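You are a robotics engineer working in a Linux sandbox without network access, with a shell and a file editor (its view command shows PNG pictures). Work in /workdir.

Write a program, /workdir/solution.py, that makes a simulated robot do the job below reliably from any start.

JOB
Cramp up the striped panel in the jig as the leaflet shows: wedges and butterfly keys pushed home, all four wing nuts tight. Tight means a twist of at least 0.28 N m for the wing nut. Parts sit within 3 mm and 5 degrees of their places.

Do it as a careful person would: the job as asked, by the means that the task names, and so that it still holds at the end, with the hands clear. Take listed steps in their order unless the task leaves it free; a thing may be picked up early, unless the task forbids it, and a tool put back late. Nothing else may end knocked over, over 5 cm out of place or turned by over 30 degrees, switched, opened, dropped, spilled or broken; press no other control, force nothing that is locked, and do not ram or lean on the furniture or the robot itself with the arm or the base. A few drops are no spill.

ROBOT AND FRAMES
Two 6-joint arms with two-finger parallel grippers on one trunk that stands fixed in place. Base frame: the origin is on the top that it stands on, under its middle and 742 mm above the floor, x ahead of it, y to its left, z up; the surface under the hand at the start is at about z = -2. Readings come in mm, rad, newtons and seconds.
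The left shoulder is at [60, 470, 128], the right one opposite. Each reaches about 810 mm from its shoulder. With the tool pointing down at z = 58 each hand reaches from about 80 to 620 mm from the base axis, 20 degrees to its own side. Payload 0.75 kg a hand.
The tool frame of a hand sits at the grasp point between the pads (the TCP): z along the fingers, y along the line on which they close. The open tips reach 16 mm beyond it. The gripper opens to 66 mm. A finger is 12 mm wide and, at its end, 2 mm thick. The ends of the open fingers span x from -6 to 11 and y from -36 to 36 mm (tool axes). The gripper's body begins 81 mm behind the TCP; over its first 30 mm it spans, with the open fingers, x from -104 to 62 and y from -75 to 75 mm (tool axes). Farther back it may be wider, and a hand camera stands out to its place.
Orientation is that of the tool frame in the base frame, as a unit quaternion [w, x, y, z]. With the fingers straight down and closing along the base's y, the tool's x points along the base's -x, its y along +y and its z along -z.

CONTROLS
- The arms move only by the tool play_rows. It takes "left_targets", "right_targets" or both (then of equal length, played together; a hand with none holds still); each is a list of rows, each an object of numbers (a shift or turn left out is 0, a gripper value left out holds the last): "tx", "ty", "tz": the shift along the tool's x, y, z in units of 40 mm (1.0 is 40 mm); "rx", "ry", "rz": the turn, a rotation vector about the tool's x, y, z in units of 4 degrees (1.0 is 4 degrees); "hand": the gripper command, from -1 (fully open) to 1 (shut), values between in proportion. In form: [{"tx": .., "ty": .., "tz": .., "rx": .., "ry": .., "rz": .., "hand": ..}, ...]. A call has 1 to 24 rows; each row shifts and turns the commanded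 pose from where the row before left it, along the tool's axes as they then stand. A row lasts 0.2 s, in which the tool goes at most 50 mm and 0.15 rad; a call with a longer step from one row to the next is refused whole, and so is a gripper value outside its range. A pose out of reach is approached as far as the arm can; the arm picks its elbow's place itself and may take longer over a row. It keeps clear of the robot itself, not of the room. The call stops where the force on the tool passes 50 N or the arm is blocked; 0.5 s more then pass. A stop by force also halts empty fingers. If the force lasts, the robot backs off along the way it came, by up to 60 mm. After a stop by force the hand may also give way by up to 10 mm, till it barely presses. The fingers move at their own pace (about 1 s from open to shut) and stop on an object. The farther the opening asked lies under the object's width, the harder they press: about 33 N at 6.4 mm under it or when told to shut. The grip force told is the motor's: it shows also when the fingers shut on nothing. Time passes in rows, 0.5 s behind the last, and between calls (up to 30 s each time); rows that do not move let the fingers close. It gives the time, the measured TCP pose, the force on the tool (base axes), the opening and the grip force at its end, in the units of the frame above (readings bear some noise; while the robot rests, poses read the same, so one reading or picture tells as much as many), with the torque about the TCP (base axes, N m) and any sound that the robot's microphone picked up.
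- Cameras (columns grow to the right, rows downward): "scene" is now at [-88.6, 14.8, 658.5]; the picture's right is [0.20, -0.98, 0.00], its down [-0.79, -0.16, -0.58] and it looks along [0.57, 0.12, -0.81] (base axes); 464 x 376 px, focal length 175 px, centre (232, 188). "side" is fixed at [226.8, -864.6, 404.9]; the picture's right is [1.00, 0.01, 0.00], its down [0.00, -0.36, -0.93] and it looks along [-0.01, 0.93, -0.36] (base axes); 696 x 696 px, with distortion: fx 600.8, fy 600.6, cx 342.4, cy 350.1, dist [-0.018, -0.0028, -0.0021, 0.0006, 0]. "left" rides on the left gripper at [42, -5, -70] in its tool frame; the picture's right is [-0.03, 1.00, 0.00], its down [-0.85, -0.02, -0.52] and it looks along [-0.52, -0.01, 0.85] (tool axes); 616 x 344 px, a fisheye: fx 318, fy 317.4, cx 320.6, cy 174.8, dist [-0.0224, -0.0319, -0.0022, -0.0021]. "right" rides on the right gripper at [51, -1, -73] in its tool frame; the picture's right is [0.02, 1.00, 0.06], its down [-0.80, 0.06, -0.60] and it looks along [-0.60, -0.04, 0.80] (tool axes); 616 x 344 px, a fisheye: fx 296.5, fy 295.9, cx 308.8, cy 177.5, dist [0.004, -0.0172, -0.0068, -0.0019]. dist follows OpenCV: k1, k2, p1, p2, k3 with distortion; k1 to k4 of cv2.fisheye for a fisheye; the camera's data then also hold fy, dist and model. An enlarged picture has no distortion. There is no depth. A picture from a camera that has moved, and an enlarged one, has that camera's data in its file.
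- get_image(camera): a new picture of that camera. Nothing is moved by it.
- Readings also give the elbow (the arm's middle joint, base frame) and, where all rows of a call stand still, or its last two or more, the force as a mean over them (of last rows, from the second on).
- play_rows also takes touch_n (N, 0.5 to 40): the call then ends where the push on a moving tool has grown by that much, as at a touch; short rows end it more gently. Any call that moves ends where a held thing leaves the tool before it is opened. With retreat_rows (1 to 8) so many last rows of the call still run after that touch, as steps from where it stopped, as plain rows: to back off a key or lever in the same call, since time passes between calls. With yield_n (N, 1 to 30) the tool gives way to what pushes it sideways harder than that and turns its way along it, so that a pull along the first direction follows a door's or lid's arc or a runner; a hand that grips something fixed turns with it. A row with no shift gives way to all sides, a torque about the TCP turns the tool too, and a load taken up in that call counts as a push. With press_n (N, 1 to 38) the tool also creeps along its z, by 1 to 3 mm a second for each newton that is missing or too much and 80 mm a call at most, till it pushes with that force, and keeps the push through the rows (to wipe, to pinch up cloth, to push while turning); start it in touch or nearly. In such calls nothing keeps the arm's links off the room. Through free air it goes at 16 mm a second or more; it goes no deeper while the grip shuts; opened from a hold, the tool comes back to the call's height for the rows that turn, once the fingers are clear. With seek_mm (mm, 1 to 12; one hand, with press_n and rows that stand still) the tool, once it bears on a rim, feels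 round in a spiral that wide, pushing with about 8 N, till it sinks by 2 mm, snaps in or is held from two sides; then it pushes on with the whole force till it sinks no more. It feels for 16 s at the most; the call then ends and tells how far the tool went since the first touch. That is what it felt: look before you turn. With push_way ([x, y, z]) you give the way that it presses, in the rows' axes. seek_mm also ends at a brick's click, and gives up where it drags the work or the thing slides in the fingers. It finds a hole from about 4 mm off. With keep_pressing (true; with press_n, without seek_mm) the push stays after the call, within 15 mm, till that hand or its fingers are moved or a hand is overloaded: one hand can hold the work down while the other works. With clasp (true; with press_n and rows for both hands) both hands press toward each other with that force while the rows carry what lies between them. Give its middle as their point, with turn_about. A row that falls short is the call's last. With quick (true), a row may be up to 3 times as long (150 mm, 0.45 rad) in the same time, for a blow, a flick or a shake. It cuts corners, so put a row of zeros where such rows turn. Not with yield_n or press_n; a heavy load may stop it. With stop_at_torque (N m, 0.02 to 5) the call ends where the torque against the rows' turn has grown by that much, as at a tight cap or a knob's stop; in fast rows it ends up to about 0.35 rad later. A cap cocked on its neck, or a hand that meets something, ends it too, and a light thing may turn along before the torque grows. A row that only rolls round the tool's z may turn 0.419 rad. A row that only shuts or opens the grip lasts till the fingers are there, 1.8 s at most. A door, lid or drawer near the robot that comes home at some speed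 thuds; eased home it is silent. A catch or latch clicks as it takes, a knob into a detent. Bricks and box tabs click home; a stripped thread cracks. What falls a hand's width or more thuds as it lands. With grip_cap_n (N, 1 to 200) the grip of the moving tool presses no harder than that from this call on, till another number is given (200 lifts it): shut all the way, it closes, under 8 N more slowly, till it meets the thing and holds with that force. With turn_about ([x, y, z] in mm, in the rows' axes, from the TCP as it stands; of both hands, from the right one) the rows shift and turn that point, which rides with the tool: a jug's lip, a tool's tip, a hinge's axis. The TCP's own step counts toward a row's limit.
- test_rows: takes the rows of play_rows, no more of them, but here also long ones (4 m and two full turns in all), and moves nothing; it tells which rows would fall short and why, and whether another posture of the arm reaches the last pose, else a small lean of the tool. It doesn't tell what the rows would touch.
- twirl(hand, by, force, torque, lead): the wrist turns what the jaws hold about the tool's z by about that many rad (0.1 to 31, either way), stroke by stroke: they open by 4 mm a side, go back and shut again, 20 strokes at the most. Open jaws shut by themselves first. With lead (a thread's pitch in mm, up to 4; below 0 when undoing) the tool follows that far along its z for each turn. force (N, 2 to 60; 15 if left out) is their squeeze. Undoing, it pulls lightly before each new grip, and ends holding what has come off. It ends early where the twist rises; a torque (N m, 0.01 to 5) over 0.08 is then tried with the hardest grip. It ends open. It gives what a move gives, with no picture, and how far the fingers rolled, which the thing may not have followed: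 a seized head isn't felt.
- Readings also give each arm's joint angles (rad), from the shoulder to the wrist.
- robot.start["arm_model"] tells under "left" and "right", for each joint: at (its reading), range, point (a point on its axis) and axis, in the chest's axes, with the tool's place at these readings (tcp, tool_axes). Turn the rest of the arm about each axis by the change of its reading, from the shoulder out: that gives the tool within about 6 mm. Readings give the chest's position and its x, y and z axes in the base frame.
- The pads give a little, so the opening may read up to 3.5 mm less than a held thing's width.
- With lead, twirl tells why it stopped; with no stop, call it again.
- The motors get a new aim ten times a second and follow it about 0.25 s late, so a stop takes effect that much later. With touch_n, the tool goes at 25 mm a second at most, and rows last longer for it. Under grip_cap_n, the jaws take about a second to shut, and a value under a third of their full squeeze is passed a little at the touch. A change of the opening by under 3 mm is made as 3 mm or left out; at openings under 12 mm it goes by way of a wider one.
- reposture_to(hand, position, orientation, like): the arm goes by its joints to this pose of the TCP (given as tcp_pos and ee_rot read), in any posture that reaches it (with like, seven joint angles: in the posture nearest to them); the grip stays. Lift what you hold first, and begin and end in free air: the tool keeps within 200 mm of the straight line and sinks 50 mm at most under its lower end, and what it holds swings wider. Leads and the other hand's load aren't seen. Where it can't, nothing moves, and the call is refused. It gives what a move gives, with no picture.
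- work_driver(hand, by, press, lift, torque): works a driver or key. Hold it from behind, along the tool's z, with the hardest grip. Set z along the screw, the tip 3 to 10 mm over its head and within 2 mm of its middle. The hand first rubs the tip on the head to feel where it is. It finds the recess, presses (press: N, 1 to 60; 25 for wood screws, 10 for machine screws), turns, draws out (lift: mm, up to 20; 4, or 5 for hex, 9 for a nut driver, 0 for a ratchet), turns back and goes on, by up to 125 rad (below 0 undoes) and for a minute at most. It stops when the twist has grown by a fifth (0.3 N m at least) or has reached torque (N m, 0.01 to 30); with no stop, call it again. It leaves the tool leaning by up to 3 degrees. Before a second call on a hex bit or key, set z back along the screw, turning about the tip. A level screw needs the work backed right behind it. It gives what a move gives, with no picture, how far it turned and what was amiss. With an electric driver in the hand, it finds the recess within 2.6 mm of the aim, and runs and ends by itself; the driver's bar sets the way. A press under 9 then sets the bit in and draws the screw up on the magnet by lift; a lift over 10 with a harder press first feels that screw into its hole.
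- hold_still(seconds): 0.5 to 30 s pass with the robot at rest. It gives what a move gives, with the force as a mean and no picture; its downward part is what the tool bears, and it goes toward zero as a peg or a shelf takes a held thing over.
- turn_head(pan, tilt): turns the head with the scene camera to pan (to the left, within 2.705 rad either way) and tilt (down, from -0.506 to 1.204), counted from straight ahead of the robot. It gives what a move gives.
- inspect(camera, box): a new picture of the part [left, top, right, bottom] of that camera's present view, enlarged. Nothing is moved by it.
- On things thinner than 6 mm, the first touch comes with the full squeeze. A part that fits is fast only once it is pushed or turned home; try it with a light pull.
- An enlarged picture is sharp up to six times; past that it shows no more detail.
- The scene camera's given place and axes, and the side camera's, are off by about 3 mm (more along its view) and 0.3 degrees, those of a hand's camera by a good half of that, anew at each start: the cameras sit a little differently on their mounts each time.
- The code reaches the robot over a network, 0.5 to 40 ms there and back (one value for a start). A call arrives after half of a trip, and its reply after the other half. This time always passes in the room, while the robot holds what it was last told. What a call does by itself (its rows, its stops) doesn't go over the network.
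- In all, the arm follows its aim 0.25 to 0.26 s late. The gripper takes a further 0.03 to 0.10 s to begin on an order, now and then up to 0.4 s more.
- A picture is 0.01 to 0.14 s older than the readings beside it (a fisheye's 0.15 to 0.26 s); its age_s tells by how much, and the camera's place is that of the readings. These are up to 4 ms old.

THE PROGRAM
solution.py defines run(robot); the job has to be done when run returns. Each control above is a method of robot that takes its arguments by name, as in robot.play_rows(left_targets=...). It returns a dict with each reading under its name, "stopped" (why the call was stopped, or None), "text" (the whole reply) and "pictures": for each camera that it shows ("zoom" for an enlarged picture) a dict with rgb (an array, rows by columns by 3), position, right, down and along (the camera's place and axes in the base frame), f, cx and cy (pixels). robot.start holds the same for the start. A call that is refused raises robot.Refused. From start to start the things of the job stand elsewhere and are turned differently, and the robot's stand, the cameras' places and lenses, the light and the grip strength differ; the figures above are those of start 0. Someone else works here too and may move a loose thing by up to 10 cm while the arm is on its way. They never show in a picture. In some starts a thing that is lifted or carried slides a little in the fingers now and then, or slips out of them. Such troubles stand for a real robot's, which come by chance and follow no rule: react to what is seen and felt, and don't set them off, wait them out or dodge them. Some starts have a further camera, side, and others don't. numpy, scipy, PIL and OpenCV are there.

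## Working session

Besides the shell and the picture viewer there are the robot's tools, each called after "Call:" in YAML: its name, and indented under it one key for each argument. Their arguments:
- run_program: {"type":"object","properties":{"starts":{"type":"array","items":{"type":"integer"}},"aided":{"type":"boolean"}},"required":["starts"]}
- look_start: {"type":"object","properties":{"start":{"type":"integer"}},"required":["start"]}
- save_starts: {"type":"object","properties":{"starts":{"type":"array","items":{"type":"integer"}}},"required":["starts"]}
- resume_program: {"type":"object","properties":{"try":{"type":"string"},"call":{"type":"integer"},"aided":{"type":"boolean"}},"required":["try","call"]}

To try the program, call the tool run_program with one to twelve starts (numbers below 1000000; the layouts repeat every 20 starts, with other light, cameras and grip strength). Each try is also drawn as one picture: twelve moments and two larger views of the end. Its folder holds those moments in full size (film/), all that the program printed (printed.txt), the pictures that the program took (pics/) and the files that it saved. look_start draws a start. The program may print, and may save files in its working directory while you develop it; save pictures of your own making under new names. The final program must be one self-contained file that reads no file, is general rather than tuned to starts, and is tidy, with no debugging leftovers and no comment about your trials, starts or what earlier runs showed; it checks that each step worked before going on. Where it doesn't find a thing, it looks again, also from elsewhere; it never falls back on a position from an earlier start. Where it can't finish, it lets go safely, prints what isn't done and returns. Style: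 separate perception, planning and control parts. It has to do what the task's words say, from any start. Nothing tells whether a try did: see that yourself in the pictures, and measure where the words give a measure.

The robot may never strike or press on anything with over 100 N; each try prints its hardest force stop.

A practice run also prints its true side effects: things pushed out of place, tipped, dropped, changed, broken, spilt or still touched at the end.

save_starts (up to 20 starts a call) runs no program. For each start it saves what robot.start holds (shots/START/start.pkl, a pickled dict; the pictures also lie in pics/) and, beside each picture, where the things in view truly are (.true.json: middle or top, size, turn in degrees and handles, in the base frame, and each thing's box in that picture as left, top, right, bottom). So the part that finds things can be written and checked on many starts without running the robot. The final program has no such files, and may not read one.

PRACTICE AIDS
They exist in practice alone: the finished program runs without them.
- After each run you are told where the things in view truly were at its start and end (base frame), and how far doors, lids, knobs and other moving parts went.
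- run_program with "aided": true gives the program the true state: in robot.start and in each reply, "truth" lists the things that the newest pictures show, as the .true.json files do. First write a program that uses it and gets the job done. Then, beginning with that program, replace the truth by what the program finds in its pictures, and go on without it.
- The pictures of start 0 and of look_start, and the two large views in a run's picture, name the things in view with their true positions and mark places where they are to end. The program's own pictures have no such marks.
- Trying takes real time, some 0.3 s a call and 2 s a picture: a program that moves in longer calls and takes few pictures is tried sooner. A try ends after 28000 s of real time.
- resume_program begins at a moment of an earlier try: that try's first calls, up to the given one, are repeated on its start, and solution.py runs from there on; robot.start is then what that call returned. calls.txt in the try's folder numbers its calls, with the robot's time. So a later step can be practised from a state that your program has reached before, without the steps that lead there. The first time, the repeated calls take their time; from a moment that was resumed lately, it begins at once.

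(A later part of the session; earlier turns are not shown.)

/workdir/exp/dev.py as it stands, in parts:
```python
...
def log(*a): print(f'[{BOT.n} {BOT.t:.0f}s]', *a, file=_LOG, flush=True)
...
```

```bash
cd /workdir && cat src/i_hands.py
```

```text
from h_plan import *
# ======================================================================================
# CONTROL: what the hands can do, guided by sight
# ======================================================================================


class Hands:
    """Fetches, puts, pushes and turns things, with one arm at work and the other parked."""

    def __init__(self, robot):
        self.arms = [Arm(robot, side) for side in ("left", "right")]
        for arm in self.arms:
            arm.move([arm.calibration.joints(parking(arm))], 66)
            Eyes.find_fingers(arm)
        self.eyes = Eyes(robot, self.arms)
        self.scene = self.eyes.scene
        self.planner = Planner(self.scene, self.arms)

    # ---- through the air

    def travel(self, arm, tool, gap=None):
        for other in self.arms:
            if other is not arm:
                self.park(other)
        arm.move(self.planner.way(arm, tool, max(arm.gap, gap or 0)), gap)

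    def park(self, arm):
        if np.linalg.norm(arm.tool.place - parking(arm)[:3, 3]) > 60:
            arm.move(self.planner.way(arm, parking(arm), arm.gap))

    def lift(self, arm, by):
        arm.move([self.planner.within_reach(arm, shifted(arm.tool.pose, by * Z))], speed=0.3)

    def hover(self, arm, tool, slack):
        arm.settle(arm.calibration.tool(self.planner.within_reach(arm, tool)), slack)

    def clear(self):
        """Puts down what is held and takes both hands out of the way."""
        for arm in self.arms:
            if arm.held and not arm.holding:
                self.scene.lose(arm.held)
                arm.held = None
            if arm.tip[2] < 130:
                self.lift(arm, 50)
            if arm.held:
                self.put_down(arm, self.planner.place_to_leave(arm))
            self.park(arm)

    # ---- looking

    def sight(self, thing, doubt):
        """Looks at a thing from close by, if need be from other sides too; tells whether it is there."""
        over = np.r_[thing.middle[:2], thing.corners[:, 2].max() + 25]
        arm = min(self.arms, key=lambda arm: np.linalg.norm(arm.tip - over))
        if np.linalg.norm(arm.tip - over) < 50 and thing in self.eyes.look(arm, {thing: doubt}):
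            return True
        for yaw in (0, np.pi / 2):
            arm, tool = self.planner.best_tool(flat(*over, yaw_of(thing.pose) + yaw), 50)
            self.travel(arm, tool, 50)
            if thing in self.eyes.look(arm, {thing: doubt}):
                return True
        return False

    def see_held(self, arm):
        if arm.held not in self.eyes.look(arm) and arm.held not in self.eyes.look(arm, row=170):
            raise Trouble(f"the {arm.held.kind} is not held as it should be")

    # ---- fetching

    def fetch(self, arm, thing, grip):
        doubt = spread(thing.pose, pose(thing.middle), [4, 4, 0.2, 0, 0, 5 / thing.size.max()])
        over = thing.corners[:, 2].max() - apply(thing.pose @ grip.tool, FINGERTIP)[2]
        self.travel(arm, shifted(thing.pose @ grip.tool, (over + 35) * Z), self.planner.opening(arm, thing, thing.pose, grip)[1])
        for height, slack in ((over + 6, (2, 3, 0.02, 0.02)), (0, (1, min(1.5, over / 6), 0.012, 0.015))):
            if thing not in self.eyes.look(arm, {thing: doubt}, row=170):
                self.scene.lose(thing)
                raise Trouble(f"the {thing.kind} is not where it was")
            self.hover(arm, shifted(thing.pose @ grip.tool, height * Z), slack)
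        arm.set_gap(0)
        if abs(arm.gap - grip.width + 1.5) > 3.5:
            arm.set_gap(grip.width + 8)
            raise Trouble(f"the {thing.kind} is not in the fingers")
        arm.take(thing)
        off = difference(inv(thing.local), grip.tool)
        thing.local = inv(nudged(inv(thing.local), off * (0, 1, 0, 1, 0, 1)))
        self.lift(arm, 40 if thing.kind == "wedge" else 30)
        self.see_held(arm)

    def bring(self, thing, goal):
        """Picks a thing up in a grip that can take it to the goal; gives the arm and the pose to end in."""
        for _ in range(3):
            arm, grip, end, last = self.planner.next_hop(thing, goal)
            self.fetch(arm, thing, grip)
            if last:
                return arm, end
            self.put_down(arm, end)
        raise Trouble(f"the {thing.kind} can't be brought to its place")

    # ---- putting

    def carry(self, arm, at):
        self.travel(arm, at @ inv(arm.held.local))

    def align(self, arm, at, slack=0.5):
        """Brings the held thing to a pose by sight."""
        thing = arm.held
        turn = slack / thing.size[:2].max()
        slacks = np.array([slack, 1.2, min(0.02, max(0.006, 2 * turn)), max(0.004, turn)])
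        for _ in range(3):
            self.see_held(arm)
            before = thing.place
            arm.settle(at @ inv(thing.local), slacks, thing.local[:3, 3])
            if np.linalg.norm(thing.place - before) < 4 * slack:
                return

    @staticmethod
    def lower(arm, at, force, pace=4.0):
        """Bears down on the held thing at a pose."""
        arm.bear(at @ inv(arm.held.local), -force * Z, point=arm.held.local[:3, 3], pace=pace)

    def feel(self, arm, at):
        """Bears lightly on the held thing, wiggling it round a pose, till it sinks below that; tells whether it did."""
        thing, bias = arm.held, np.zeros(3)
        for k, force in enumerate(np.linspace(3, 6, 7)):
            self.lower(arm, shifted(at, bias + min(k, 1) * rot(2.4 * k * Z)[0]), force, pace=3)
            if k % 3 == 2:
                self.see_held(arm)
            off = thing.place - at[:3, 3]
            if off[2] < (-0.2 if k > 1 else -1.5):
                return True
            bias = (bias - 0.6 * off * (1, 1, 0)).clip(-2, 2)
        return False

    def work_down(self, arm, end, forces, enough):
        """Wiggles a thing that has entered its place down, with one force after another, till it is so near its end."""
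        thing = arm.held
        entered = apply(inv(end), thing.place).clip(-0.8, 0.8) * (1, 1, 0)
        for k, force in enumerate(forces):
            self.lower(arm, end @ pose(entered + 0.6 * min(k, 1) * rot(2.4 * k * Z)[0]), force, pace=3 + force / 4)
            if thing.place[2] - end[2, 3] < enough:
                return

    def insert(self, arm, end, depth):
        """Feeds the held thing into or onto its place, which it meets so high above its end."""
        self.carry(arm, end @ pose((depth + 25) * Z))
        for _ in range(4):
            self.align(arm, end @ pose((depth + 3) * Z))
            if self.feel(arm, end @ pose((depth - 1) * Z)) or np.abs(apply(inv(end), arm.held.place)[:2]).max() < 0.5:
                return
            self.lift(arm, 8)
        raise Trouble(f"the {arm.held.kind} does not go in")

    def release(self, arm, at=None):
        """Lets go of the held thing, which is taken to stay where it is or to come to rest at a pose."""
        thing, arm.held = arm.held, None
        thing.attach(None)
        thing.pose = thing.pose if at is None else at
        arm.set_gap(arm.gap + 7)
        self.lift(arm, 30)

    def put_down(self, arm, at):
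        self.carry(arm, shifted(at, 35 * Z))
        self.eyes.look(arm)
        self.hover(arm, shifted(at, 10 * Z) @ inv(arm.held.local), (2, 2, 0.02, 0.03))
        self.lower(arm, at, 3)
        self.release(arm, shifted(at, (arm.held.place - at[:3, 3]) * (1, 1, 0)))

    # ---- pushing and turning

    def push(self, thing, touch, way, force, run=7.0):
        """Pushes a thing with the shut fingertips, which set off so far before the pose where they are to end."""
        arm, start = self.planner.best_tool(shifted(touch, -run * way), 0, [thing])
        self.travel(arm, shifted(start, 30 * Z), 0)
        self.eyes.look(arm)
        arm.settle(start, (1.5, 1, 0.02, 0.03))
        arm.bear(shifted(start, run * way), force * way)
        arm.bear(shifted(start, (run - 5) * way), 0 * way, pace=10)
        arm.move([self.planner.within_reach(arm, shifted(arm.tool.pose, 30 * Z))], speed=0.3)

    def fork(self, nut):
        """Brings open fingers down on both sides of a nut, ready to turn it; gives the arm."""
        arm, tool = self.planner.fork(nut)
        wide = nut.size[0] + 12
        if np.linalg.norm(arm.tip - apply(tool, FINGERTIP)) > 8:
            self.travel(arm, shifted(tool, 35 * Z), wide)
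            self.eyes.look(arm)
            self.hover(arm, shifted(tool, 20 * Z), (2, 3, 0.03, 0.1))
        else:
            arm.move([arm.calibration.joints(tool)])
        arm.settle(tool, (1.5, 2, 0.03, 0.1))
        if nut not in self.eyes.look(arm, {nut: [0.3, 0.3, 1.5, 0.01, 0.01, 0.4]}):
            raise Trouble("a nut is not to be seen on its stud")
        arm.settle(self.planner.fork(nut, [arm])[1], (1, 1.5, 0.03, 0.1))
        return arm

    def unfork(self, arm):
        self.lift(arm, 35)

    @staticmethod
    def stroke(arm, nut, by, twist):
        """Drives a nut by its wings so far, or till the wrist reads that twist; tells whether it did."""
        start, first = arm.tool.pose, arm.joints[5]
        hub = apply(start, FINGERTIP)
        end, done = min(by + FORK_PLAY, ROLL_RANGE - first), 0.0
        lead = arm.aim - arm.joints
        arm.set_gap(16 * nut.scale + 4.5)
        while done < end - 0.01 and arm.twist < twist:
            step = 0.42 if arm.twist < 0.25 else 0.1
            turns = np.linspace(done, min(done + step, end), 4)[1:]
            arm.play([arm.calibration.joints(swung(start, hub, start[:3, 2] * turn)) + lead for turn in turns])
            done = turns[-1]
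        tight = arm.twist >= twist
        nut.pose = nut.pose @ flat(0, 0, -PITCH * (turned := max(0, done - FORK_PLAY)) / (2 * np.pi), -turned)
        arm.move([arm.calibration.joints(swung(start, hub, start[:3, 2] * (done - 0.25)))])
        arm.set_gap(nut.size[0] + 12)
        return tight
```

```bash
cd /workdir && cat src/j_job.py exp/dev.py tools/mk.py tools/lg.sh
```

```text
from i_hands import *
# ======================================================================================
# THE JOB: the leaflet's steps, each checked and, if need be, done again
# ======================================================================================


class Job:
    def __init__(self, robot):
        self.hands = Hands(robot)
        self.eyes, self.scene, self.planner = self.hands.eyes, self.hands.scene, self.hands.planner
        self.seats = seats_of(self.scene.jig)

    def steps(self):
        staves, wedges, keys, bars, washers, nuts = self.seats
        stages = [(self.lay_stave, staves), (self.line_up, staves), (self.drive_wedge, wedges), (self.set_key, keys),
                  (self.push_home, keys), (self.slip_on, bars + washers), (self.start_nut, nuts), (self.run_down, nuts),
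                  (self.tighten, nuts[::-1] + nuts[1:]), (self.push_home, keys + wedges)]
        return [(step, seat) for step, seats in stages for seat in seats]

    def do(self):
        steps = self.steps()
        for k, (step, seat) in enumerate(steps):
            try:
                self.attempt(step, seat)
            except Trouble as trouble:
                left = dict.fromkeys(f"{step.__name__.replace('_', ' ')} ({seat.kind})" for step, seat in steps[k:])
                print(f"Stopped, because {trouble}. Not done: {', '.join(left)}.")
                break
        self.hands.clear()

    def attempt(self, step, seat, tries=4):
        for left in reversed(range(tries)):
            try:
                return step(seat)
            except Trouble:
                if not left:
                    raise
            self.hands.clear()
            self.scene.find_all(self.eyes.panorama())

    # ---- finding and checking

    def loose(self, kind):
        seated = [seat.thing for seats in self.seats for seat in seats]
        return [thing for thing in self.scene.of(kind) if thing not in seated]

    def bring(self, seat, goal):
        if not self.loose(seat.kind):
            self.hands.clear()
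            self.scene.find_all(self.eyes.panorama())
        if not self.loose(seat.kind):
            raise Trouble(f"no loose {seat.kind} is to be seen")
        return self.hands.bring(self.planner.handiest(self.loose(seat.kind), goal), goal)

    def leave(self, arm, seat, at=None):
        seat.thing = arm.held
        self.hands.release(arm, at)

    def check(self, seat, slack, doubt=(1, 1, 2, 0.01, 0.01, 0.01)):
        """Sees that a part is within so much (x, y, z) of its seat; gives how far it is off."""
        thing = seat.thing
        if not self.hands.sight(thing, doubt):
            self.scene.lose(thing)
        elif (np.abs(seat.offset) < slack).all() and seat.lean < 6 * DEG:
            return seat.offset
        seat.thing = None
        raise Trouble(f"the {seat.kind} is not in its place")

    # ---- the steps

    def lay_stave(self, seat):
        """Lays a stave a little short of its place, for the finger's sake, and pushes it up."""
        hands, scale, way = self.hands, self.scene.scale, self.scene.jig.pose[:3, 0]
        if not seat.thing:
            last = seat is self.seats[0][-1]
            arm, end = self.bring(seat, shifted(seat.pose, -way * scale * (2.3 if last else 10)))
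            hands.carry(arm, shifted(end, 45 * Z))
            hands.align(arm, shifted(end, 24 * Z), 0.8)
            hands.lower(arm, shifted(end, 8 * last * Z), 0 if last else 1)
            self.leave(arm, seat, end)
        for _ in range(3):
            short = -self.check(seat, (20, 4, 6), (1, 3, 2, 0.02, 0.01, 0.01))[0]
            if short < 0.8:
                return
            touch = pose(seat.pose[:3, 3], self.scene.jig.pose[:3, :3]) @ flat(-STAVE_WIDTH / 2 * scale - 5, 0, 20 * scale - 8)
            hands.push(seat.thing, touch, way, 5, short + 7)
            seat.thing.pose = shifted(seat.thing.pose, short * way)
        raise Trouble("a stave does not close up")

    def line_up(self, seat):
        """Pushes a stave endwise against a side rail, so that the pockets face each other squarely."""
        scale, jig = self.scene.scale, self.scene.jig
        way = far_side(jig) * jig.pose[:3, 1]
        self.hands.push(seat.thing, shifted(seat.pose, (20 * scale - 5) * Z - (140 * scale + 5) * way), way, 4)

    def drive_wedge(self, seat):
        self.drive_in(seat, PANEL_TOP - WEDGE_HOME, 22)

    def set_key(self, seat):
        self.drive_in(seat, POCKET_DEPTH, 20)

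    def drive_in(self, seat, depth, force):
        hands = self.hands
        if not seat.thing:
            arm, end = self.bring(seat, seat.pose)
            hands.insert(arm, end, depth * self.scene.scale)
            hands.work_down(arm, end, (1, 4, 8, 12, 16), 3)
            hands.lower(arm, end, force, pace=8)
            hands.lower(arm, arm.held.pose, 2, pace=10)
            self.leave(arm, seat)
        self.push_home(seat)

    def push_home(self, seat):
        thing = seat.thing
        for force in (18, 26, 0):
            high = self.check(seat, (3, 3, 12))[2]
            if high < (1.2 if force else 2.5):
                return
            if force:
                self.hands.push(thing, thing.pose @ pose((thing.size[2] - high) * Z), -Z, force, high + 6)
                thing.pose = shifted(thing.pose, -high * Z)
        raise Trouble(f"the {seat.kind} does not go home")

    def slip_on(self, seat):
        hands = self.hands
        if not seat.thing:
            arm, end = self.bring(seat, seat.pose)
            hands.insert(arm, end, STUD_TOP * self.scene.scale + self.scene.jig.place[2] - end[2, 3])
            hands.work_down(arm, end, (1, 2, 4, 6, 8, 10), 3.5)
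            hands.lower(arm, end, 10 if seat.kind == "bar" else 1)
            hands.lower(arm, arm.held.pose, 1)
            self.leave(arm, seat, end)
        self.check(seat, (3, 3, 4))

    def start_nut(self, seat):
        """Sets a nut on its stud and turns it till the thread holds it against a light pull."""
        hands = self.hands
        if not seat.thing:
            arm, end = self.bring(seat, shifted(seat.pose, (THREAD_TOP - WASHER_TOP) * self.scene.scale * Z))
            before, after = (end @ flat(0, 0, 0, yaw * DEG) for yaw in (12, -24))
            hands.carry(arm, shifted(before, 25 * Z))
            for _ in range(4):
                hands.align(arm, shifted(before, 5 * Z))
                hands.feel(arm, shifted(before, 0.8 * Z))
                for at, force in ((before, 4), (after, 4), (after, -4)):
                    hands.lower(arm, at, force)
                if arm.held.place[2] - end[2, 3] < 1.8:
                    break
            else:
                raise Trouble("a nut does not take on its thread")
            hands.lower(arm, after, 1)
            self.leave(arm, seat, after)
        self.check(seat, (2, 2, 8), (0.5, 0.5, 2, 0.01, 0.01, 0.3))

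    def run_down(self, seat):
        """Turns a nut till it nearly bears: alone on its bar, it would tip that up."""
        nut = seat.thing
        for _ in range(16):
            arm = self.hands.fork(nut)
            by = (seat.offset[2] - 0.5) / PITCH * 2 * np.pi
            if by < 1 or self.hands.stroke(arm, nut, by, SNUG):
                return self.hands.unfork(arm)
        raise Trouble("a nut does not run down")

    def tighten(self, seat):
        nut = seat.thing
        for _ in range(8):
            arm = self.hands.fork(nut)
            if self.hands.stroke(arm, nut, 2 * np.pi, TIGHT):
                self.hands.unfork(arm)
                return self.check(seat, (2, 2, 2.5), (0.5, 0.5, 2, 0.01, 0.01, 0.3))
        raise Trouble("a nut does not get tight")


def run(robot):
    try:
        job = Job(robot)
    except Trouble as trouble:
        print(f"Nothing is done, because {trouble}.")
    else:
        job.do()
import pickle, base64, zlib, io, os, traceback, sys
np.set_printoptions(precision=2, suppress=True, linewidth=220)
_LOG = open('log.txt', 'w'); _DATA = []; _T0 = time.time(); os.makedirs('v', exist_ok=True)
class _Bot:
    def __init__(s, robot, n=0): s.r = robot; s.n = n; s.start = robot.start; s.Refused = robot.Refused; s.t = 0
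    def __getattr__(s, name):
        def call(**kw):
            out = getattr(s.r, name)(**kw); s.n += 1; s.t = out.get('time_s', s.t); s.last = out
            extra = [l for l in out['text'].split('\n') if l and not l.startswith(('time_s', 'left', 'right', 'chest', 'head', 'stops so'))]
            if extra and name not in ('inspect', 'get_image'): log('TEXT', extra, out['stopped'])
            return out
        return call
def log(*a): print(f'[{BOT.n} {BOT.t:.0f}s]', *a, file=_LOG, flush=True)
def _fmt(d): return np.r_[d[:3], d[3:] / DEG].round(1)
def _wrap(cls, name):
    def deco(f):
        old = getattr(cls, name)
        setattr(cls, name, lambda self, *a, **k: f(old, self, *a, **k))
    return deco
def _overlay(view, things, name):
    im = view.rgb[..., ::-1].astype(float); im = np.ascontiguousarray((255 * (im / 255) ** 0.7).astype(np.uint8))
    for t in things:
        o = Outline(view, t, things, 6)
        for p, s in zip(o.pixels, o.support()):
            cv2.circle(im, tuple(np.rint(p * 16).astype(int)), 12, (0, 255, 0) if s > .4 else (0, 0, 255), -1, cv2.LINE_AA, 4)
    cv2.putText(im, name, (5, 20), 0, .6, (0, 255, 255), 2); return im
def _save(view, things, arm=None):
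    cv2.imwrite(f'v/{BOT.n:04d}.jpg', view.rgb[..., ::-1], [cv2.IMWRITE_JPEG_QUALITY, 95])
    _DATA.append(('view', BOT.n, dict(f=view.f, centre=view.centre, cam=view.camera.pose, things=[(t.kind, t.scale, t.pose) for t in things],
                                      tool=arm and arm.tool.pose, gap=arm and arm.gap, joints=arm and arm.joints, side=arm and arm.side)))
@_wrap(Arm, 'picture')
def _(old, self, *a, **k):
    global VIEW
    VIEW = old(self, *a, **k); return VIEW
@_wrap(Eyes, 'panorama')
def _(old, self, *a, **k):
    v = old(self, *a, **k); _save(v, []); return v
@_wrap(Calibration, 'learn')
def _(old, self, joints, tool, cov):
    _DATA.append(('learn', BOT.n, self.kinematics.shoulder[1] > 0, joints, tool, cov, self.tool(joints), self.doubt(joints))); old(self, joints, tool, cov)
@_wrap(Eyes, 'look')
def _(old, self, arm, *a, **k):
    before = arm.tool.pose; held = arm.held; hb = held and held.local; un = (a[0] if a else k.get('unsure')) or {}; ub = {t: t.pose for t in un}; t0 = time.process_time()
    out = old(self, arm, *a, **k); t0 = time.process_time() - t0
    _save(VIEW, self.scene.things, arm)
    def sup(t): s, n = Fit([VIEW], [t], {}, self.scene.things).support(); return f'{s:.2f}/{n}'
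    log(' look', arm.side[0], 'dtool', _fmt(difference(before, arm.tool.pose)), 'seen', len(out), 'jig', sup(self.scene.jig),
        *(['held', sup(held), _fmt(difference(hb, held.local)), 'injig', _fmt(difference(self.scene.jig.pose, held.pose) / np.repeat([self.scene.scale, 1], 3))] if held else []),
        *[f'{t.kind} {sup(t)} {_fmt(difference(p, t.pose))} injig {_fmt(difference(self.scene.jig.pose, t.pose) / np.repeat([self.scene.scale, 1], 3))}' for t, p in ub.items()], f'{t0:.1f}s')
    return out
@_wrap(Arm, 'play')
def _(old, self, aims, *a, **k):
    q0, a0 = self.joints, self.aim
    try: return old(self, aims, *a, **k)
    finally: _DATA.append(('play', BOT.n, self.side, q0, a0, np.array(aims), self.joints, self.force, self.moment, self.gap, None))
@_wrap(Arm, 'settle')
def _(old, self, tool, *a, **k):
    n = BOT.n; out = old(self, tool, *a, **k)
    log(' settle', BOT.n - n, 'calls', out, (self.tip - apply(tool, FINGERTIP)).round(1), _fmt(difference(tool, self.tool.pose))[3:], 'bend', round(self.joints[2] - self.kinematics.crank, 2)); return out
@_wrap(Arm, 'bear')
def _(old, self, tool, force, *a, **k):
    out = old(self, tool, force, *a, **k); log(' bear', np.round(force, 1), 'off', (self.tip - apply(tool, FINGERTIP)).round(1), _fmt(difference(tool, self.tool.pose))[3:], 'F', self.force, 'gap', self.gap); return out
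@_wrap(Arm, 'set_gap')
def _(old, self, gap, *a, **k):
    out = old(self, gap, *a, **k); log(' gap', round(gap, 1), '->', self.gap, BOT.last[self.side + '_grasp_force'], 'N'); return out
@_wrap(Planner, 'next_hop')
def _(old, self, thing, *a, **k):
    t0 = time.process_time(); out = old(self, thing, *a, **k)
    log('HOP', thing.kind, thing.place.round(), out[0].side, 'cost', round(out[1].cost, 1), 'to', out[2][:3, 3].round(), out[3], f'{time.process_time() - t0:.1f}s'); return out
@_wrap(Planner, 'way')
def _(old, self, arm, *a, **k):
    t0 = time.process_time(); out = old(self, arm, *a, **k)
    log(' way', arm.side[0], [arm.calibration.tool(q)[:3, 3].round().astype(int).tolist() for q in out], f'{time.process_time() - t0:.1f}s'); return out
def _noted(step):
    def f(seat):
        try: return step(seat)
        except Trouble as e:
            log('TROUBLE', e); print('TROUBLE', BOT.n, step.__name__, str(e)[:120]); raise
    return f
@_wrap(Job, 'check')
def _(old, self, seat, *a, **k):
    out = old(self, seat, *a, **k); log('CHECK', seat.kind, out.round(1), round(seat.lean / DEG, 1)); return out
_stroke = Hands.stroke
def _st(arm, nut, by, twist):
    n = len(_DATA); out = _stroke(arm, nut, by, twist); P = [d for d in _DATA[n:] if d[0] == 'play']
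    log('STROKE', round(by, 2), out, 'lean', round(angle(arm.tool.pose[:3, 2], -Z) / DEG), ' '.join(f'{d[6][5]:.2f}:{-d[8] @ arm.kinematics.tool(d[6])[:3, 2]:.2f}' for d in P[:-1]), 'F', max(np.linalg.norm(d[7]) for d in P).round(), 'gap', P[-3][9]); return out
Hands.stroke = staticmethod(_st)
class _P(pickle.Pickler):
    def persistent_id(s, o):
        if o is BOT: return 'bot'
        if isinstance(o, type) and globals().get(o.__name__) is o and o.__module__ == __name__: return ('cls', o.__name__)
        if isinstance(o, Shape):
            for t in JOB.scene.things:
                if t.shape is o: return ('shape', t.kind, t.scale)
class _U(pickle.Unpickler):
    def persistent_load(s, p): return BOT if p == 'bot' else globals()[p[1]] if p[0] == 'cls' else shape_of(*p[1:])
def run(robot):
    global BOT, JOB
    BOT = _Bot(robot); first = 0
    try:
        if robot.start.get('time_s', 1) > 0:
            JOB, first, BOT.n = _U(io.BytesIO(zlib.decompress(base64.b64decode(STATE)))).load()
        else:
            JOB = Job(BOT)
            log('scale', JOB.scene.scale, 'jig', JOB.scene.jig.place, yaw_of(JOB.scene.jig.pose) / DEG, len(JOB.scene.things), 'mounts', [_fmt(difference(np.eye(4), a.mount.local)) for a in JOB.hands.arms])
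        for k, (step, *arguments) in list(enumerate(JOB.steps()))[first:LAST] + [(min(LAST, len(JOB.steps())), (EXTRA,))]:
            b = io.BytesIO(); _P(b).dump((JOB, k, BOT.n)); open(f'state_{k:02d}_{BOT.n}.txt', 'wb').write(base64.b64encode(zlib.compress(b.getvalue())))
            log('STEP', k, step.__name__, [(a.kind, (difference(JOB.scene.jig.pose, a.pose)[:2] / JOB.scene.scale).round()) for a in arguments], f'real {time.time() - _T0:.0f}'); JOB.attempt(_noted(step), *arguments) if arguments else step()
        JOB.hands.clear(); print('DONE', BOT.n, round(time.time() - _T0))
    except Exception as e:
        log(traceback.format_exc()); print('FAIL', BOT.n, repr(e))
    pickle.dump(_DATA, open('data.pkl', 'wb'))
def EXTRA(): pass
"""mk.py [last=N] [state=runs/x:K] [extra=exp/file.py] [final]"""
import sys,glob
from cat import cat
o=dict((a.split('=')+[''])[:2] for a in sys.argv[1:])
files=sorted(glob.glob('/workdir/src/?_*.py'))
if 'final' in o: s=cat(files)
else:
    s=cat(files+['/workdir/exp/dev.py']+([o['extra']] if 'extra' in o else []))+f"LAST={o.get('last',99)}\n"
    if 'state' in o:
        d,k=o['state'].split(':');f=glob.glob(f'/workdir/runs/{d}/state_{int(k):02d}_*')[0];s+=f"STATE={open(f).read()!r}\n";print('resume call',f.split('_')[-1][:-4])
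open('/workdir/solution.py','w').write(s);compile(s,'s','exec')
#!/bin/bash
# lg.sh run fromstep tostep [width]
awk -v a=$2 -v b=$3 '/STEP/{for(i=1;i<=NF;i++)if($i=="STEP")k=$(i+1)} k>=a&&k<=b' /workdir/runs/$1/log.txt | sed -E 's/ +/ /g; s/\[ /[/g; s/\. / /g; s/\.\]/]/g; s/ \]/]/g; s/^\[([0-9]+) [0-9]+s\]/\1/; s/ [0-9.]+s$//; s/-0 /0 /g; s/look (.) dtool \[[^]]*\] seen [0-9]+/\1/; s/calls //' | grep -v " way " | cut -c1-${4:-160}
```

```bash
cd /workdir && cat src/c_fit.py src/e_survey.py
```

```text
from a_geometry import *
# ======================================================================================
# PERCEPTION: fitting solid models to the edges in pictures
# ======================================================================================


class Frame:
    """Something with a pose, which may ride on another frame."""

    def __init__(self, local=None, parent=None, shape=None):
        self.local = np.eye(4) if local is None else local
        self.parent = parent
        self.shape = shape

    @property
    def pose(self):
        return self.local if self.parent is None else self.parent.pose @ self.local

    @pose.setter
    def pose(self, value):
        self.local = value if self.parent is None else inv(self.parent.pose) @ value

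    @property
    def place(self):
        return self.pose[:3, 3]

    def attach(self, parent):
        now = self.pose
        self.parent = parent
        self.pose = now

    def rides_on(self, other):
        return self is other or (self.parent is not None and self.parent.rides_on(other))


class View:
    """A pinhole picture, its camera's frame and the edges in it."""

    BINS = 12

    def __init__(self, picture, camera, covers=()):
        self.rgb = picture["rgb"]
        self.f = float(picture["f"])
        self.centre = np.array([picture["cx"], picture["cy"]], float) - 0.5
        self.size = np.array(self.rgb.shape[1::-1])
        self.camera = camera
        self.covers = list(covers)
        self.soft = cv2.GaussianBlur(self.rgb.astype(np.float32), (0, 0), 0.9)
        self.gx = cv2.Sobel(self.soft, cv2.CV_32F, 1, 0, scale=0.125)
        self.gy = cv2.Sobel(self.soft, cv2.CV_32F, 0, 1, scale=0.125)
        slopes = np.sqrt((self.gx[::3, ::3] ** 2 + self.gy[::3, ::3] ** 2).mean(2))
        self.noise = max(0.15, float(np.percentile(slopes, 40)))
        self._distances = None

    def project(self, points):
        v = apply(inv(self.camera.pose), points)
        return self.centre + self.f * v[..., :2] / np.maximum(v[..., 2:], 1e-3)

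    def shows(self, pixels, border=3):
        return ((pixels >= border) & (pixels <= self.size - 1 - border)).all(-1)

    def hidden(self, points, things):
        out = np.zeros(len(points), bool)
        for thing in list(things) + self.covers:
            back = inv(thing.pose)
            rest = np.flatnonzero(~out)
            out[rest] = thing.shape.hides(apply(back, self.camera.place), apply(back, points[rest]))
        return out

    def colours(self, pixels):
        return sample(self.soft, pixels[None])[0]

    @property
    def distances(self):
        """For each direction of edge, the distance to the nearest such edge."""
        if self._distances is None:
            xx, yy, xy = (cv2.transform(a * b, np.full((1, 3), 1 / 3))
                          for a, b in ((self.gx, self.gx), (self.gy, self.gy), (self.gx, self.gy)))
            way = 0.5 * np.arctan2(2 * xy, xx - yy)
            level = 1.6 * self.noise + 0.004 * cv2.transform(self.soft, np.full((1, 3), 1 / 3))
            strength = 100 * np.minimum(np.sqrt(xx + yy) / level, 200)
            edges = cv2.Canny((strength * np.cos(way)).astype(np.int16), (strength * np.sin(way)).astype(np.int16),
                              120, 220, L2gradient=True)
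            rows, columns = np.nonzero(edges)
            self._distances = np.empty((self.BINS,) + edges.shape, np.float16)
            for k in range(self.BINS):
                along = np.abs(wrap(way[rows, columns] - k * np.pi / self.BINS, np.pi)) < np.pi / self.BINS
                mask = np.ones(edges.shape, np.uint8)
                mask[rows[along], columns[along]] = 0
                self._distances[k] = cv2.distanceTransform(mask, cv2.DIST_L2, 3).clip(max=999)
        return self._distances


def sample(image, pixels):
    pixels = np.asarray(pixels, np.float32)
    return cv2.remap(image, pixels[..., 0], pixels[..., 1], cv2.INTER_LINEAR, borderMode=cv2.BORDER_REPLICATE)


class Outline:
    """Points on the edges of a thing that a view should show."""

    def __init__(self, view, thing, others=(), spacing=5.0, only=None):
        self.view, self.thing = view, thing
        shape, at = thing.shape, thing.pose
        eye = apply(inv(at), view.camera.place)
        facing = np.einsum("nkj,nj->nk", shape.faces, eye - shape.points) > 0
        pixels = view.project(apply(at, shape.points))
        wanted = view.shows(pixels) & (~shape.smooth | (facing[:, 0] != facing[:, 1]))
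        if only is not None:
            wanted &= only(apply(at, shape.points))
        index = np.flatnonzero(wanted)
        ahead = view.project(apply(at, shape.points[index] + shape.ways[index] * shape.lengths[index, None]))
        run = np.cumsum(np.minimum(np.linalg.norm(ahead - pixels[index], axis=1) / spacing, 1))
        index = index[np.diff(np.floor(run), prepend=0) > 0]
        index = index[~view.hidden(apply(at, shape.points[index]), {thing, *others})]
        self.points, self.ways, self.lines = shape.points[index], shape.ways[index], shape.lines[index]
        self.update()

    def __len__(self):
        return len(self.points)

    def update(self):
        at = self.thing.pose
        self.world = apply(at, self.points)
        self.pixels = self.view.project(self.world)
        self.along = unit(self.view.project(apply(at, self.points + 0.1 * self.ways)) - self.pixels)
        self.across = self.along[:, ::-1] * (1, -1)

    def slopes(self, frames):
        """How the pixels move with a step of each of the frames."""
        camera = self.view.camera.pose
        v = apply(inv(camera), self.world)
        depth = np.maximum(v[:, 2], 1.0)
        lens = np.zeros((len(v), 2, 3))
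        lens[:, 0, 0] = lens[:, 1, 1] = self.view.f / depth
        lens[:, :, 2] = -self.view.f * v[:, :2] / depth[:, None] ** 2
        out = np.zeros((len(v), 2, 6 * len(frames)))
        for k, frame in enumerate(frames):
            sign = int(self.thing.rides_on(frame)) - int(self.view.camera.rides_on(frame))
            if sign:
                at = frame.pose
                shift = sign * lens @ (camera[:3, :3].T @ at[:3, :3])
                out[:, :, 6 * k:6 * k + 3] = shift
                out[:, :, 6 * k + 3:6 * k + 6] = np.cross(apply(inv(at), self.world)[:, None], shift)
        return out

    def match(self, reach):
        """The offset (px) of the likeliest edge across each point, and how clear it is (0 to 1)."""
        view = self.view
        steps = np.arange(-np.ceil(2.5 * reach + 1), np.ceil(2.5 * reach + 1) + 0.1, 1.0)
        line = self.pixels[:, None] + steps[:, None] * self.across[:, None]
        slope = 0
        for side in (-2, 0, 2):
            at = line + side * self.along[:, None]
            slope = slope + (sample(view.gx, at) * self.across[:, :1, None] + sample(view.gy, at) * self.across[:, 1:, None])
        slope = np.sqrt((slope ** 2).mean(2)) / 3
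        before, peak, after = slope[:, :-2], slope[:, 1:-1], slope[:, 2:]
        bend = np.maximum(2 * peak - before - after, 1e-6)
        offsets = steps[1:-1] + np.clip(0.5 * (after - before) / bend, -0.5, 0.5)
        level = 2.0 * view.noise + 0.008 * view.colours(self.pixels).mean(1, keepdims=True)
        strongest = cv2.dilate(slope.astype(np.float32), np.ones((1, 9), np.uint8))[:, 1:-1]
        clear = np.where((peak >= before) & (peak > after) & (peak > 0.5 * level) & (peak > 0.25 * strongest),
                         peak ** 2 / (peak ** 2 + level ** 2), 0)
        best = (clear * peak ** 0.3 * np.exp(-0.5 * (offsets / reach) ** 2)).argmax(1)
        rows = np.arange(len(best))
        return offsets[rows, best], clear[rows, best]

    def support(self):
        """For each point, how well an edge of the picture bears it out (0 to 1)."""
        if not len(self):
            return np.zeros(0)
        offsets, clear = self.match(1.0)
        return clear * np.exp(-0.5 * (offsets / 0.8) ** 2)


class Fit:
    """Moves frames till the things' edges lie on those of the views.

    doubts maps each frame that may move to its uncertainty: six spreads along and
    about its own axes, or their covariance.
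    """

    def __init__(self, views, things, doubts, others=(), only=None, spacing=5.0):
        self.views, self.things, self.only, self.spacing = list(views), list(things), only, spacing
        self.others = {*things, *others}
        self.frames = list(doubts)
        self.start = self.state
        self.prior = np.zeros((6 * len(doubts),) * 2)
        for k, doubt in enumerate(doubts.values()):
            doubt = np.asarray(doubt, float)
            self.prior[6 * k:6 * k + 6, 6 * k:6 * k + 6] = doubt if doubt.ndim == 2 else np.diag(doubt ** 2)
        self.prior += 1e-10 * np.eye(len(self.prior))
        self.stiffness = np.linalg.inv(self.prior)
        self.covariance = self.prior
        self.trace()

    @property
    def state(self):
        return [frame.local for frame in self.frames]

    @state.setter
    def state(self, poses):
        for frame, local in zip(self.frames, poses):
            frame.local = local

    def trace(self):
        outlines = [Outline(view, thing, self.others, self.spacing, self.only)
                    for view in self.views for thing in self.things]
        self.outlines = [outline for outline in outlines if len(outline)]

    def move(self, state, step):
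        self.state = [nudged(local, step[6 * k:6 * k + 6]) for k, local in enumerate(state)]
        for outline in self.outlines:
            outline.update()

    def strain(self):
        return np.concatenate([difference(a, b) for a, b in zip(self.start, self.state)])

    def guesses(self, count, tries):
        """Promising steps within the doubts, by an annealed random search."""
        random = np.random.default_rng(0)
        root = np.linalg.cholesky(self.prior)
        thin = max(1, sum(map(len, self.outlines)) // 250)
        parts = []
        for outline in self.outlines:
            across = outline.across[::thin]
            bins = np.round(np.arctan2(across[:, 1], across[:, 0]) / np.pi * View.BINS).astype(int) % View.BINS
            parts.append((outline.view, outline.pixels[::thin], outline.slopes(self.frames)[::thin] @ root, bins))
        slopes = np.concatenate([part[2] for part in parts])
        power, axes = np.linalg.eigh(np.einsum("nik,nil->kl", slopes, slopes) / len(slopes))
        power = np.sqrt(power.clip(1e-9))

        def scores(steps, reach):
            total = 0
            for view, pixels, slope, bins in parts:
                at = np.rint(pixels[:, :, None] + slope @ steps.T).astype(np.int32)
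                far = view.distances[bins[:, None], at[:, 1].clip(0, view.size[1] - 1), at[:, 0].clip(0, view.size[0] - 1)]
                total = total + (1 / (1 + (far.astype(np.float32) / reach) ** 2)).sum(0)
            return total / len(slopes) - 0.002 * (steps ** 2).sum(1)

        def distinct(steps, values, apart, most):
            order, kept = np.argsort(-values), []
            spots = steps @ axes * power
            while len(order) and len(kept) < most:
                kept.append(order[0])
                order = order[np.linalg.norm(spots[order] - spots[order[0]], axis=1) > apart]
            return steps[kept]

        reach = max(2.0, power.max() / 3)
        steps = 1.2 * random.standard_normal((tries, len(root)))
        while reach > 1.2:
            best = distinct(steps, scores(steps, reach), reach, tries // 40)
            jumps = random.standard_normal((len(best), 30, len(root))) * np.minimum(0.6, 0.5 * reach / power)
            jumps[:, 0] = 0
            steps = (best[:, None] + jumps @ axes.T).reshape(-1, len(root))
            reach *= 0.75
        return distinct(steps, scores(steps, 1.5), 2.0, count) @ root.T

    def refine(self, reaches):
        for reach in reaches:
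            if not self.outlines:
                return
            rows, offsets, weights = [], [], []
            for outline in self.outlines:
                offset, clear = outline.match(reach)
                rows.append(np.einsum("ni,nik->nk", outline.across, outline.slopes(self.frames)))
                offsets.append(offset)
                weights.append(clear / np.sqrt(1 + np.bincount(outline.lines)[outline.lines] / 10))
            rows, offsets, weights = np.vstack(rows), np.concatenate(offsets), np.concatenate(weights)
            strain, step = self.strain(), np.zeros(len(self.prior))
            for _ in range(4):
                weight = weights / (1 + ((offsets - rows @ step) / reach) ** 2) ** 2 / max(1.0, reach) ** 2
                self.covariance = np.linalg.inv(rows.T @ (rows * weight[:, None]) + self.stiffness)
                step = self.covariance @ (rows.T @ (weight * offsets) - self.stiffness @ strain)
            self.move(self.state, step)

    def support(self, thing=None):
        """The share of the edges that the views bear out, and the number of points."""
        values = [o.support() for o in self.outlines if thing in (None, o.thing)]
        return (float(np.concatenate(values).mean()), sum(map(len, values))) if values else (0.0, 0)

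    def solve(self, guesses=4, tries=1200):
        if not self.outlines:
            return self
        first, results = self.state, []
        for step in [np.zeros(len(self.prior))] + list(self.guesses(guesses, tries) if guesses else []):
            self.move(first, step)
            self.refine((3, 2, 1.4, 1))
            share, count = self.support()
            strain = self.strain()
            results.append((share * min(count, 300) - 0.3 * strain @ self.stiffness @ strain, self.state))
        self.state = max(results, key=lambda result: result[0])[1]
        self.trace()
        self.refine((1.5, 1, 0.8, 0.7))
        return self

    def undo(self):
        self.state = self.start
from d_parts import *
# ======================================================================================
# PERCEPTION: finding the things on the table
# ======================================================================================


class Trouble(Exception):
    """A step did not work."""


class Overhead:
    """A view redrawn from straight above at some height, with colours relative to the ground's."""

    def __init__(self, view, middle, half, step=3.0):
        self.view, self.step = view, step
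        xs, ys = (np.arange(-h, h + step / 2, step) for h in np.broadcast_to(half, 2))
        self.places = middle + np.stack(np.meshgrid(xs, ys, [0.0], indexing="ij"), -1)[:, :, 0]
        pixels = view.project(self.places)
        self.free = view.shows(pixels)
        self.tones = np.log(sample(view.soft, pixels) + 4)
        warmth = self.warmth
        self.tones -= np.median(self.tones[warmth <= np.percentile(warmth, 60)], axis=0)

    @property
    def warmth(self):
        return self.tones[..., 0] - self.tones[..., 2]

    def likeness(self, kind):
        """How much each place looks like a thing of that kind (0 to 1)."""
        red, green, blue = np.moveaxis(self.tones, -1, 0)
        value = {"key": np.minimum(np.minimum(-blue / 0.6, (0.45 - red) / 0.3), (red - blue) / 0.22),
                 "leaflet": np.minimum(blue / 0.25, red / 0.7),
                 "washer": np.minimum(np.minimum((red - blue) / 0.2, (blue + 0.5) / 0.2), (0.9 - red + blue) / 0.4),
                 "wedge": (red - green - 0.55) / 0.3,
                 "nut": (green - blue - 0.5) / 0.5}.get(kind, (red - blue) / 0.45)
        return (value.clip(0, 1) * self.free).astype(np.float32)

    def exclude(self, things):
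        hidden = self.view.hidden(self.places.reshape(-1, 3), things).reshape(self.free.shape)
        self.free &= ~ndimage.binary_dilation(hidden)

    def largest(self, mask):
        """The corners of the hull of a mask's largest patch."""
        labels, _ = ndimage.label(ndimage.binary_opening(mask, iterations=2))
        if not labels.any():
            return None
        places = self.places[labels == np.bincount(labels[labels > 0]).argmax()]
        return places[ConvexHull(places[:, :2]).vertices]

    def left_edge(self):
        """A level pose on the table's left edge, with x along it."""
        table = ndimage.binary_opening(self.free & (self.warmth < 0.15), iterations=2)
        edge = np.array([places[row][-1] for places, row in zip(self.places, table) if places[0, 0] > 200 and row.any()])
        slope, y, *_ = theilslopes(edge[:, 1], edge[:, 0], method="joint")
        return flat(0, y, 0, np.arctan(slope))

    def keep_to_table(self):
        table = self.largest(self.free & (self.warmth < 0.15))
        self.free &= Convex(prism(table[:, :2], -999, 999)).outside(self.places) < -8

    def blobs(self, kind, size, count):
        """Level poses at which an oblong of that size stands out."""
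        likeness = self.likeness(kind)
        half, rim = np.asarray(size[:2]) / 2, 12.0
        steps = np.arange(-(n := int((np.hypot(*half) + rim) / self.step) + 1), n + 1) * self.step
        grid = np.stack(np.meshgrid(steps, steps, indexing="ij"), -1)
        yaws, scores = np.arange(0, np.pi, 8.0 / half.max()), []
        for yaw in yaws:
            beyond = (np.abs(grid @ rot(Z * yaw)[:2, :2]) - half).max(-1)
            inside, around = beyond <= 0, (beyond > 0.4 * rim) & (beyond < rim)
            scores.append(cv2.filter2D(likeness, -1, inside / inside.sum() - 0.7 * around / around.sum()))
        best, which, found = np.max(scores, 0), np.argmax(scores, 0), []
        while len(found) < count and best.max() > 0.1:
            at = np.unravel_index(best.argmax(), best.shape)
            found.append(flat(*self.places[at], yaws[which[at]]))
            best[(np.abs(apply(inv(found[-1]), self.places)[..., :2]) < 1.2 * half).all(-1)] = 0
        return found


def best_fit(views, choices, doubt, others, guesses=3):
    """Fits each of the things chosen; gives (support, thing) of the one that fits best."""
    results = [(Fit(views, [thing], {thing: doubt}, others, spacing=3).solve(guesses, 600).support(), thing)
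               for thing in choices]
    return max(((share * count / (count + 8), thing) for (share, count), thing in results),
               key=lambda result: result[0], default=(0.0, None))


class Scene:
    """What is known of the things. Their sizes share one scale, which the jig gives."""

    TABLE = -2.0
    MIDDLE, HALF = np.array([360.0, 0.0, 0.0]), (400, 720)

    def __init__(self, view, shoulders):
        self.scale, self.things = 1.0, []
        self.fixtures = [Frame(shape=Shape(trunk_pieces(shoulders), spacing=50))]
        self.jig = self._find_jig(view)
        self.things.append(self.jig)
        self.find(view, STAVES, 3)
        self._find_leaflet(view)
        self.wall = Frame(self.overhead(view, 0).left_edge() @ pose(WALL_GAP * Y),
                          shape=Shape([[box(-600, 1200, 0, 400, -100, 900)]], spacing=500))
        self.fixtures.append(self.wall)

    def of(self, *kinds):
        return [thing for thing in self.things if thing.kind in kinds]

    def lose(self, thing):
        thing.attach(None)
        self.things.remove(thing)

    def overhead(self, view, height):
        overhead = Overhead(view, self.MIDDLE + Z * (self.TABLE + height), self.HALF)
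        overhead.keep_to_table()
        overhead.exclude(self.things + self.fixtures)
        return overhead

    def _find_jig(self, view):
        eye, overhead = view.camera.place, self.overhead(view, 15)
        for guess in (1.0, 1.06, 0.94):
            for at in overhead.blobs("jig", Thing("jig", 1.0).size * guess, 2):
                at = shifted(at, -15 * Z)
                at = pose(eye + (at[:3, 3] - eye) / guess, at[:3, :3])
                for yaw in (0, np.pi):
                    jig = Thing("jig", 1.0, at @ flat(0, 0, 0, yaw))
                    ray = np.r_[apply(inv(jig.pose), eye), 0, 0, 0]
                    doubt = np.diag(np.square([10, 10, 0, 0, 0, 0.05])) + np.outer(ray, ray) * 0.03 ** 2
                    if best_fit([view], [jig], doubt, [], guesses=6)[0] > 0.55:
                        self.scale = float((eye[2] - self.TABLE) / (eye[2] - jig.place[2]))
                        return Thing("jig", self.scale, pose(eye + (jig.place - eye) * self.scale, jig.pose[:3, :3]))
        raise Trouble("the jig is not to be seen")

    def _find_leaflet(self, view):
        """The leaflet leans back from its foot, the longest edge of it that faces the camera."""
        overhead = self.overhead(view, 0)
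        corners = overhead.largest(overhead.likeness("leaflet") > 0.7)
        if corners is not None:
            edges = np.roll(corners, -1, 0) - corners
            foot = np.argmax(np.cross(edges, Z) @ (view.camera.place - corners.mean(0)))
            back = unit(np.cross(Z, edges[foot]))
            self.fixtures.append(Frame(pose(corners[foot] + edges[foot] / 2, np.c_[back, np.cross(Z, back), Z]),
                                       shape=Shape(leaflet_pieces(np.linalg.norm(edges[foot])), spacing=50)))

    def find(self, view, kinds, count, ground=0.0):
        """Adds things of these kinds, which stand at that height over the table, till there are so many."""
        if len(self.of(*kinds)) >= count:
            return
        size = Thing(kinds[0], self.scale).size
        height = min(size[2] * 0.7, 8 if kinds[0] == "tray" else 20)
        small = size.max() < 60
        yaws = np.arange(4) * np.pi / 4 if small else (0, np.pi)
        doubt = [5, 5, 0, 0, 0, 0.25] if small else [6, 6, 0.3, 0, 0, 0.04]
        overhead = self.overhead(view, ground + height)
        while len(self.of(*kinds)) < count:
            best, found = 0.55, None
            for at in overhead.blobs(kinds[0], size, 8):
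                choices = [Thing(kind, self.scale, at @ flat(0, 0, -height, yaw)) for kind in kinds for yaw in yaws]
                support, thing = best_fit([view], choices, doubt, self.things)
                if support > best and self.has_room(thing):
                    best, found = support, thing
                if best > 0.62:
                    break
            if found is None:
                return
            self.things.append(found)
            overhead.exclude([found])

    def has_room(self, thing):
        points = apply(thing.pose, thing.shape.points[::5])
        return all((other.shape.clearance(apply(inv(other.pose), points)) < 0.3).mean() < 0.3
                   and np.linalg.norm(other.middle - thing.middle) > 8
                   for other in self.things if other.kind != "tray" and other is not thing)

    def find_all(self, view):
        self.find(view, ["tray"], 1)
        for tray in self.of("tray"):
            for kind, seats in TRAY_SEATS.items():
                for seat in seats:
                    thing = Thing(kind, self.scale, tray.pose @ flat(*np.multiply(seat, self.scale), np.pi / 2))
                    if len(self.of(kind)) < len(seats) and self.has_room(thing):
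                        if best_fit([view], [thing], [1, 1, 0.5, 0, 0, 0.02], self.things)[0] > 0.3:
                            self.things.append(thing)
            self.find(view, ["nut"], 4, tray.place[2] + TRAY_TOP * self.scale - self.TABLE)
        for kinds, count in ((STAVES, 3), (["bar"], 2), (["key"], 4)):
            self.find(view, kinds, count)
```

```bash
cd /workdir && ls runs | tail -20; for r in 3 9 15 0; do echo == $r; cat runs/023_start$r/printed.txt | cut -c1-200 | head -30; done
```

```text
011_start8
011_start9
012_start3
013_start3
014_start3
015_start2
016_start2
017_start2
018_start2
019_start15
019_start2
019_start3
019_start9
020_start2
021_start2
022_start2
023_start0
023_start15
023_start3
023_start9
== 3
TROUBLE 424 slip_on something is in the right hand's way
TROUBLE 510 slip_on something is in the right hand's way
FAIL 518 Trouble("something is in the right hand's way")
== 9
TROUBLE 65 lay_stave the left arm was stopped: stopped in row 9 (left hand): the arm was blocked; the commanded pose is now the measured one
FAIL 66 Trouble('there is no place to put the light stave')
== 15
TROUBLE 128 lay_stave something is in the left hand's way
TROUBLE 373 set_key something is in the left hand's way
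TROUBLE 497 slip_on something is in the right hand's way
TROUBLE 711 start_nut something is in the right hand's way
TROUBLE 749 start_nut something is in the right hand's way
TROUBLE 867 start_nut a nut does not take on its thread
FAIL 869 Trouble('the right arm was stopped: stopped in row 5 (right hand): the force on the tool passed its limit at 50 N (the readings are from after the stop); the commanded pose is now the measure
== 0
TROUBLE 60 lay_stave the left arm was stopped: stopped in row 17 (left hand): the arm was blocked (arm near the robot's body); the commanded 
TROUBLE 94 lay_stave the light stave is not in the fingers
TROUBLE 128 lay_stave the light stave is not in the fingers
TROUBLE 162 lay_stave the light stave is not in the fingers
FAIL 162 Trouble('the light stave is not in the fingers')
```

```bash
cd /workdir && cat > tools/at.sh <<'EOF'
#!/bin/bash
# at.sh run from to [width]
awk -v a=$2 -v b=$3 '{n=substr($1,2)+0} n>=a&&n<=b' /workdir/runs/$1/log.txt | sed -E 's/ +/ /g; s/\[ /[/g; s/\. / /g; s/\.\]/]/g; s/ \]/]/g; s/^\[([0-9]+) [0-9]+s\]/\1/; s/ [0-9.]+s$//; s/-0 /0 /g; s/look (.) dtool (\[[^]]*\]) seen [0-9]+/\1 \2/; s/calls //' | cut -c1-${4:-170}
EOF
chmod +x tools/at.sh; cat /tmp/q.py; cp /tmp/q.py tools/q.py; for r in "120 128" "366 373" "490 497" "704 711" "742 749"; do echo ---; tools/at.sh 023_start15 $r; done
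```

```text
import sys,pickle;sys.path.insert(0,'/workdir/src')
from f_arm import *
np.set_printoptions(precision=2,suppress=True,linewidth=200)
st=pickle.load(open('shots/0/start.pkl','rb'))
K={s:Kinematics(st['arm_model'][s],np.round(st['chest position'])) for s in('left','right')}
for d in pickle.load(open(f'runs/{sys.argv[1]}/data.pkl','rb')):
    if d[0]=='play' and int(sys.argv[2])<=d[1]<=int(sys.argv[3]):
        _,n,side,q0,a0,aims,q,F,M,gap,_=d
        T=K[side].tool(q)
        print(n,'roll',round(q[5],3),'lag',round((aims[-1]-q)[5]*1e3),'tau',round(M@T[:3,2],2),'M',M,'F',F,'gap',gap,'z',T[:3,2],T[:3,3])
---
120 l [-0.4 -0.1 -0.1 0 0.1 -0] jig 0.00/0 dark stave 0.89/381 [-0.1 -0.2 0 0 0 -0] injig [88.5 344.5 0 0 0 -98.3]
121 settle 1 True [0.2 0 -0.1] [-0.3 0 -0.1] bend 1.44
122 gap 0 -> 52.9 32.9 N
124 l [0.1 -0.4 0.4 0 -0.1 -0.1] jig 0.00/0 held 0.86/366 [0.1 -0.2 0.3 0.3 0 0.1] injig [86.8 345.4 23.8 0.2 0.4 -98.1]
124 way l [[457, 245, 150], [275, -95, 150], [275, -95, 103]]
127 l [1.1 -1.3 0.7 0.3 0 0.1] jig 0.87/262 held 0.84/367 [-0.3 0.2 0.1 0.1 0 0] injig [-53 -1.6 73.8 0.7 0.1 -90]
128 TROUBLE something is in the left hand's way
---
367 l [0 0 0 0 0 0] jig 0.00/0 held 0.81/107 [0.1 -0.1 0.1 -0.1 -0.5 -0] injig [244.1 331.5 27.3 0.2 -0.9 105.1]
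367 way l [[612, 216, 150], [302, -118, 150], [302, -119, 107]]
370 l [0.1 -0.6 -0.9 0.2 0.1 0] jig 0.76/506 held 0.80/105 [-0.2 0 -0.4 -0.6 0.1 -0.2] injig [-26.1 -23.2 78.8 -1 -0.3 89.8]
373 TROUBLE something is in the left hand's way
---
490 settle 1 True [0.2 -0.9 -0.8] [0.2 -0.2 0.3] bend 1.85
491 gap 0 -> 28.1 32.8 N
493 r [0.2 0.1 -0.3 0 0 0] jig 0.70/27 held 0.96/236 [0.1 0.2 0.3 0.2 0.1 0.4] injig [86.9 -283.6 27.7 -0.3 0.3 -2.9]
493 way r [[396, -411, 120], [336, 6, 140]]
496 r [0.8 0.5 1.2 0.1 -0.1 0.1] jig 0.89/331 held 0.90/243 [0.3 0.2 -0.3 0.4 0.1 0] injig [1.2 110.4 112.6 0.4 -0.9 -180]
497 TROUBLE something is in the right hand's way
---
704 settle 1 True [-0.4 -0.1 0.8] [-0.1 -0.2 -0.2] bend 2.39
705 gap 0 -> 38.5 33.2 N
707 r [-0.4 0.6 0 0 -0.1 0] jig 0.00/0 held 0.89/134 [0 0.3 0.1 0.1 -0.2 -0.4] injig [-36.7 -371.8 37.1 0 0 -0.8]
707 way r [[255, -480, 90], [444, -10, 134]]
710 r [0.6 0.2 -0.4 0 0 -0.1] jig 0.64/218 held 0.86/137 [0.5 0.4 0 0.2 0.1 0.3] injig [110 111 115.4 -0.6 0.1 131.9]
711 TROUBLE something is in the right hand's way
---
742 settle 2 True [-0.7 0.1 -1] [0.3 -0.1 -0.4] bend 2.31
743 gap 0 -> 38.2 33.0 N
745 r [-0.4 0.3 -0.4 -0.1 0 -0] jig 0.00/0 held 0.90/138 [0.3 -0.4 0.1 0 -0.2 -0.7] injig [-57.4 -418.9 38.8 0.1 -0.3 114.8]
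745 way r [[236, -532, 90], [443, -10, 132]]
748 r [0.3 -0.1 -0.2 0 0 -0.1] jig 0.65/223 held 0.89/147 [0.2 0.2 0.4 -0.1 -0.4 0] injig [111.4 110.9 111.5 -0.2 -0.8 -48.5]
749 TROUBLE something is in the right hand's way
```

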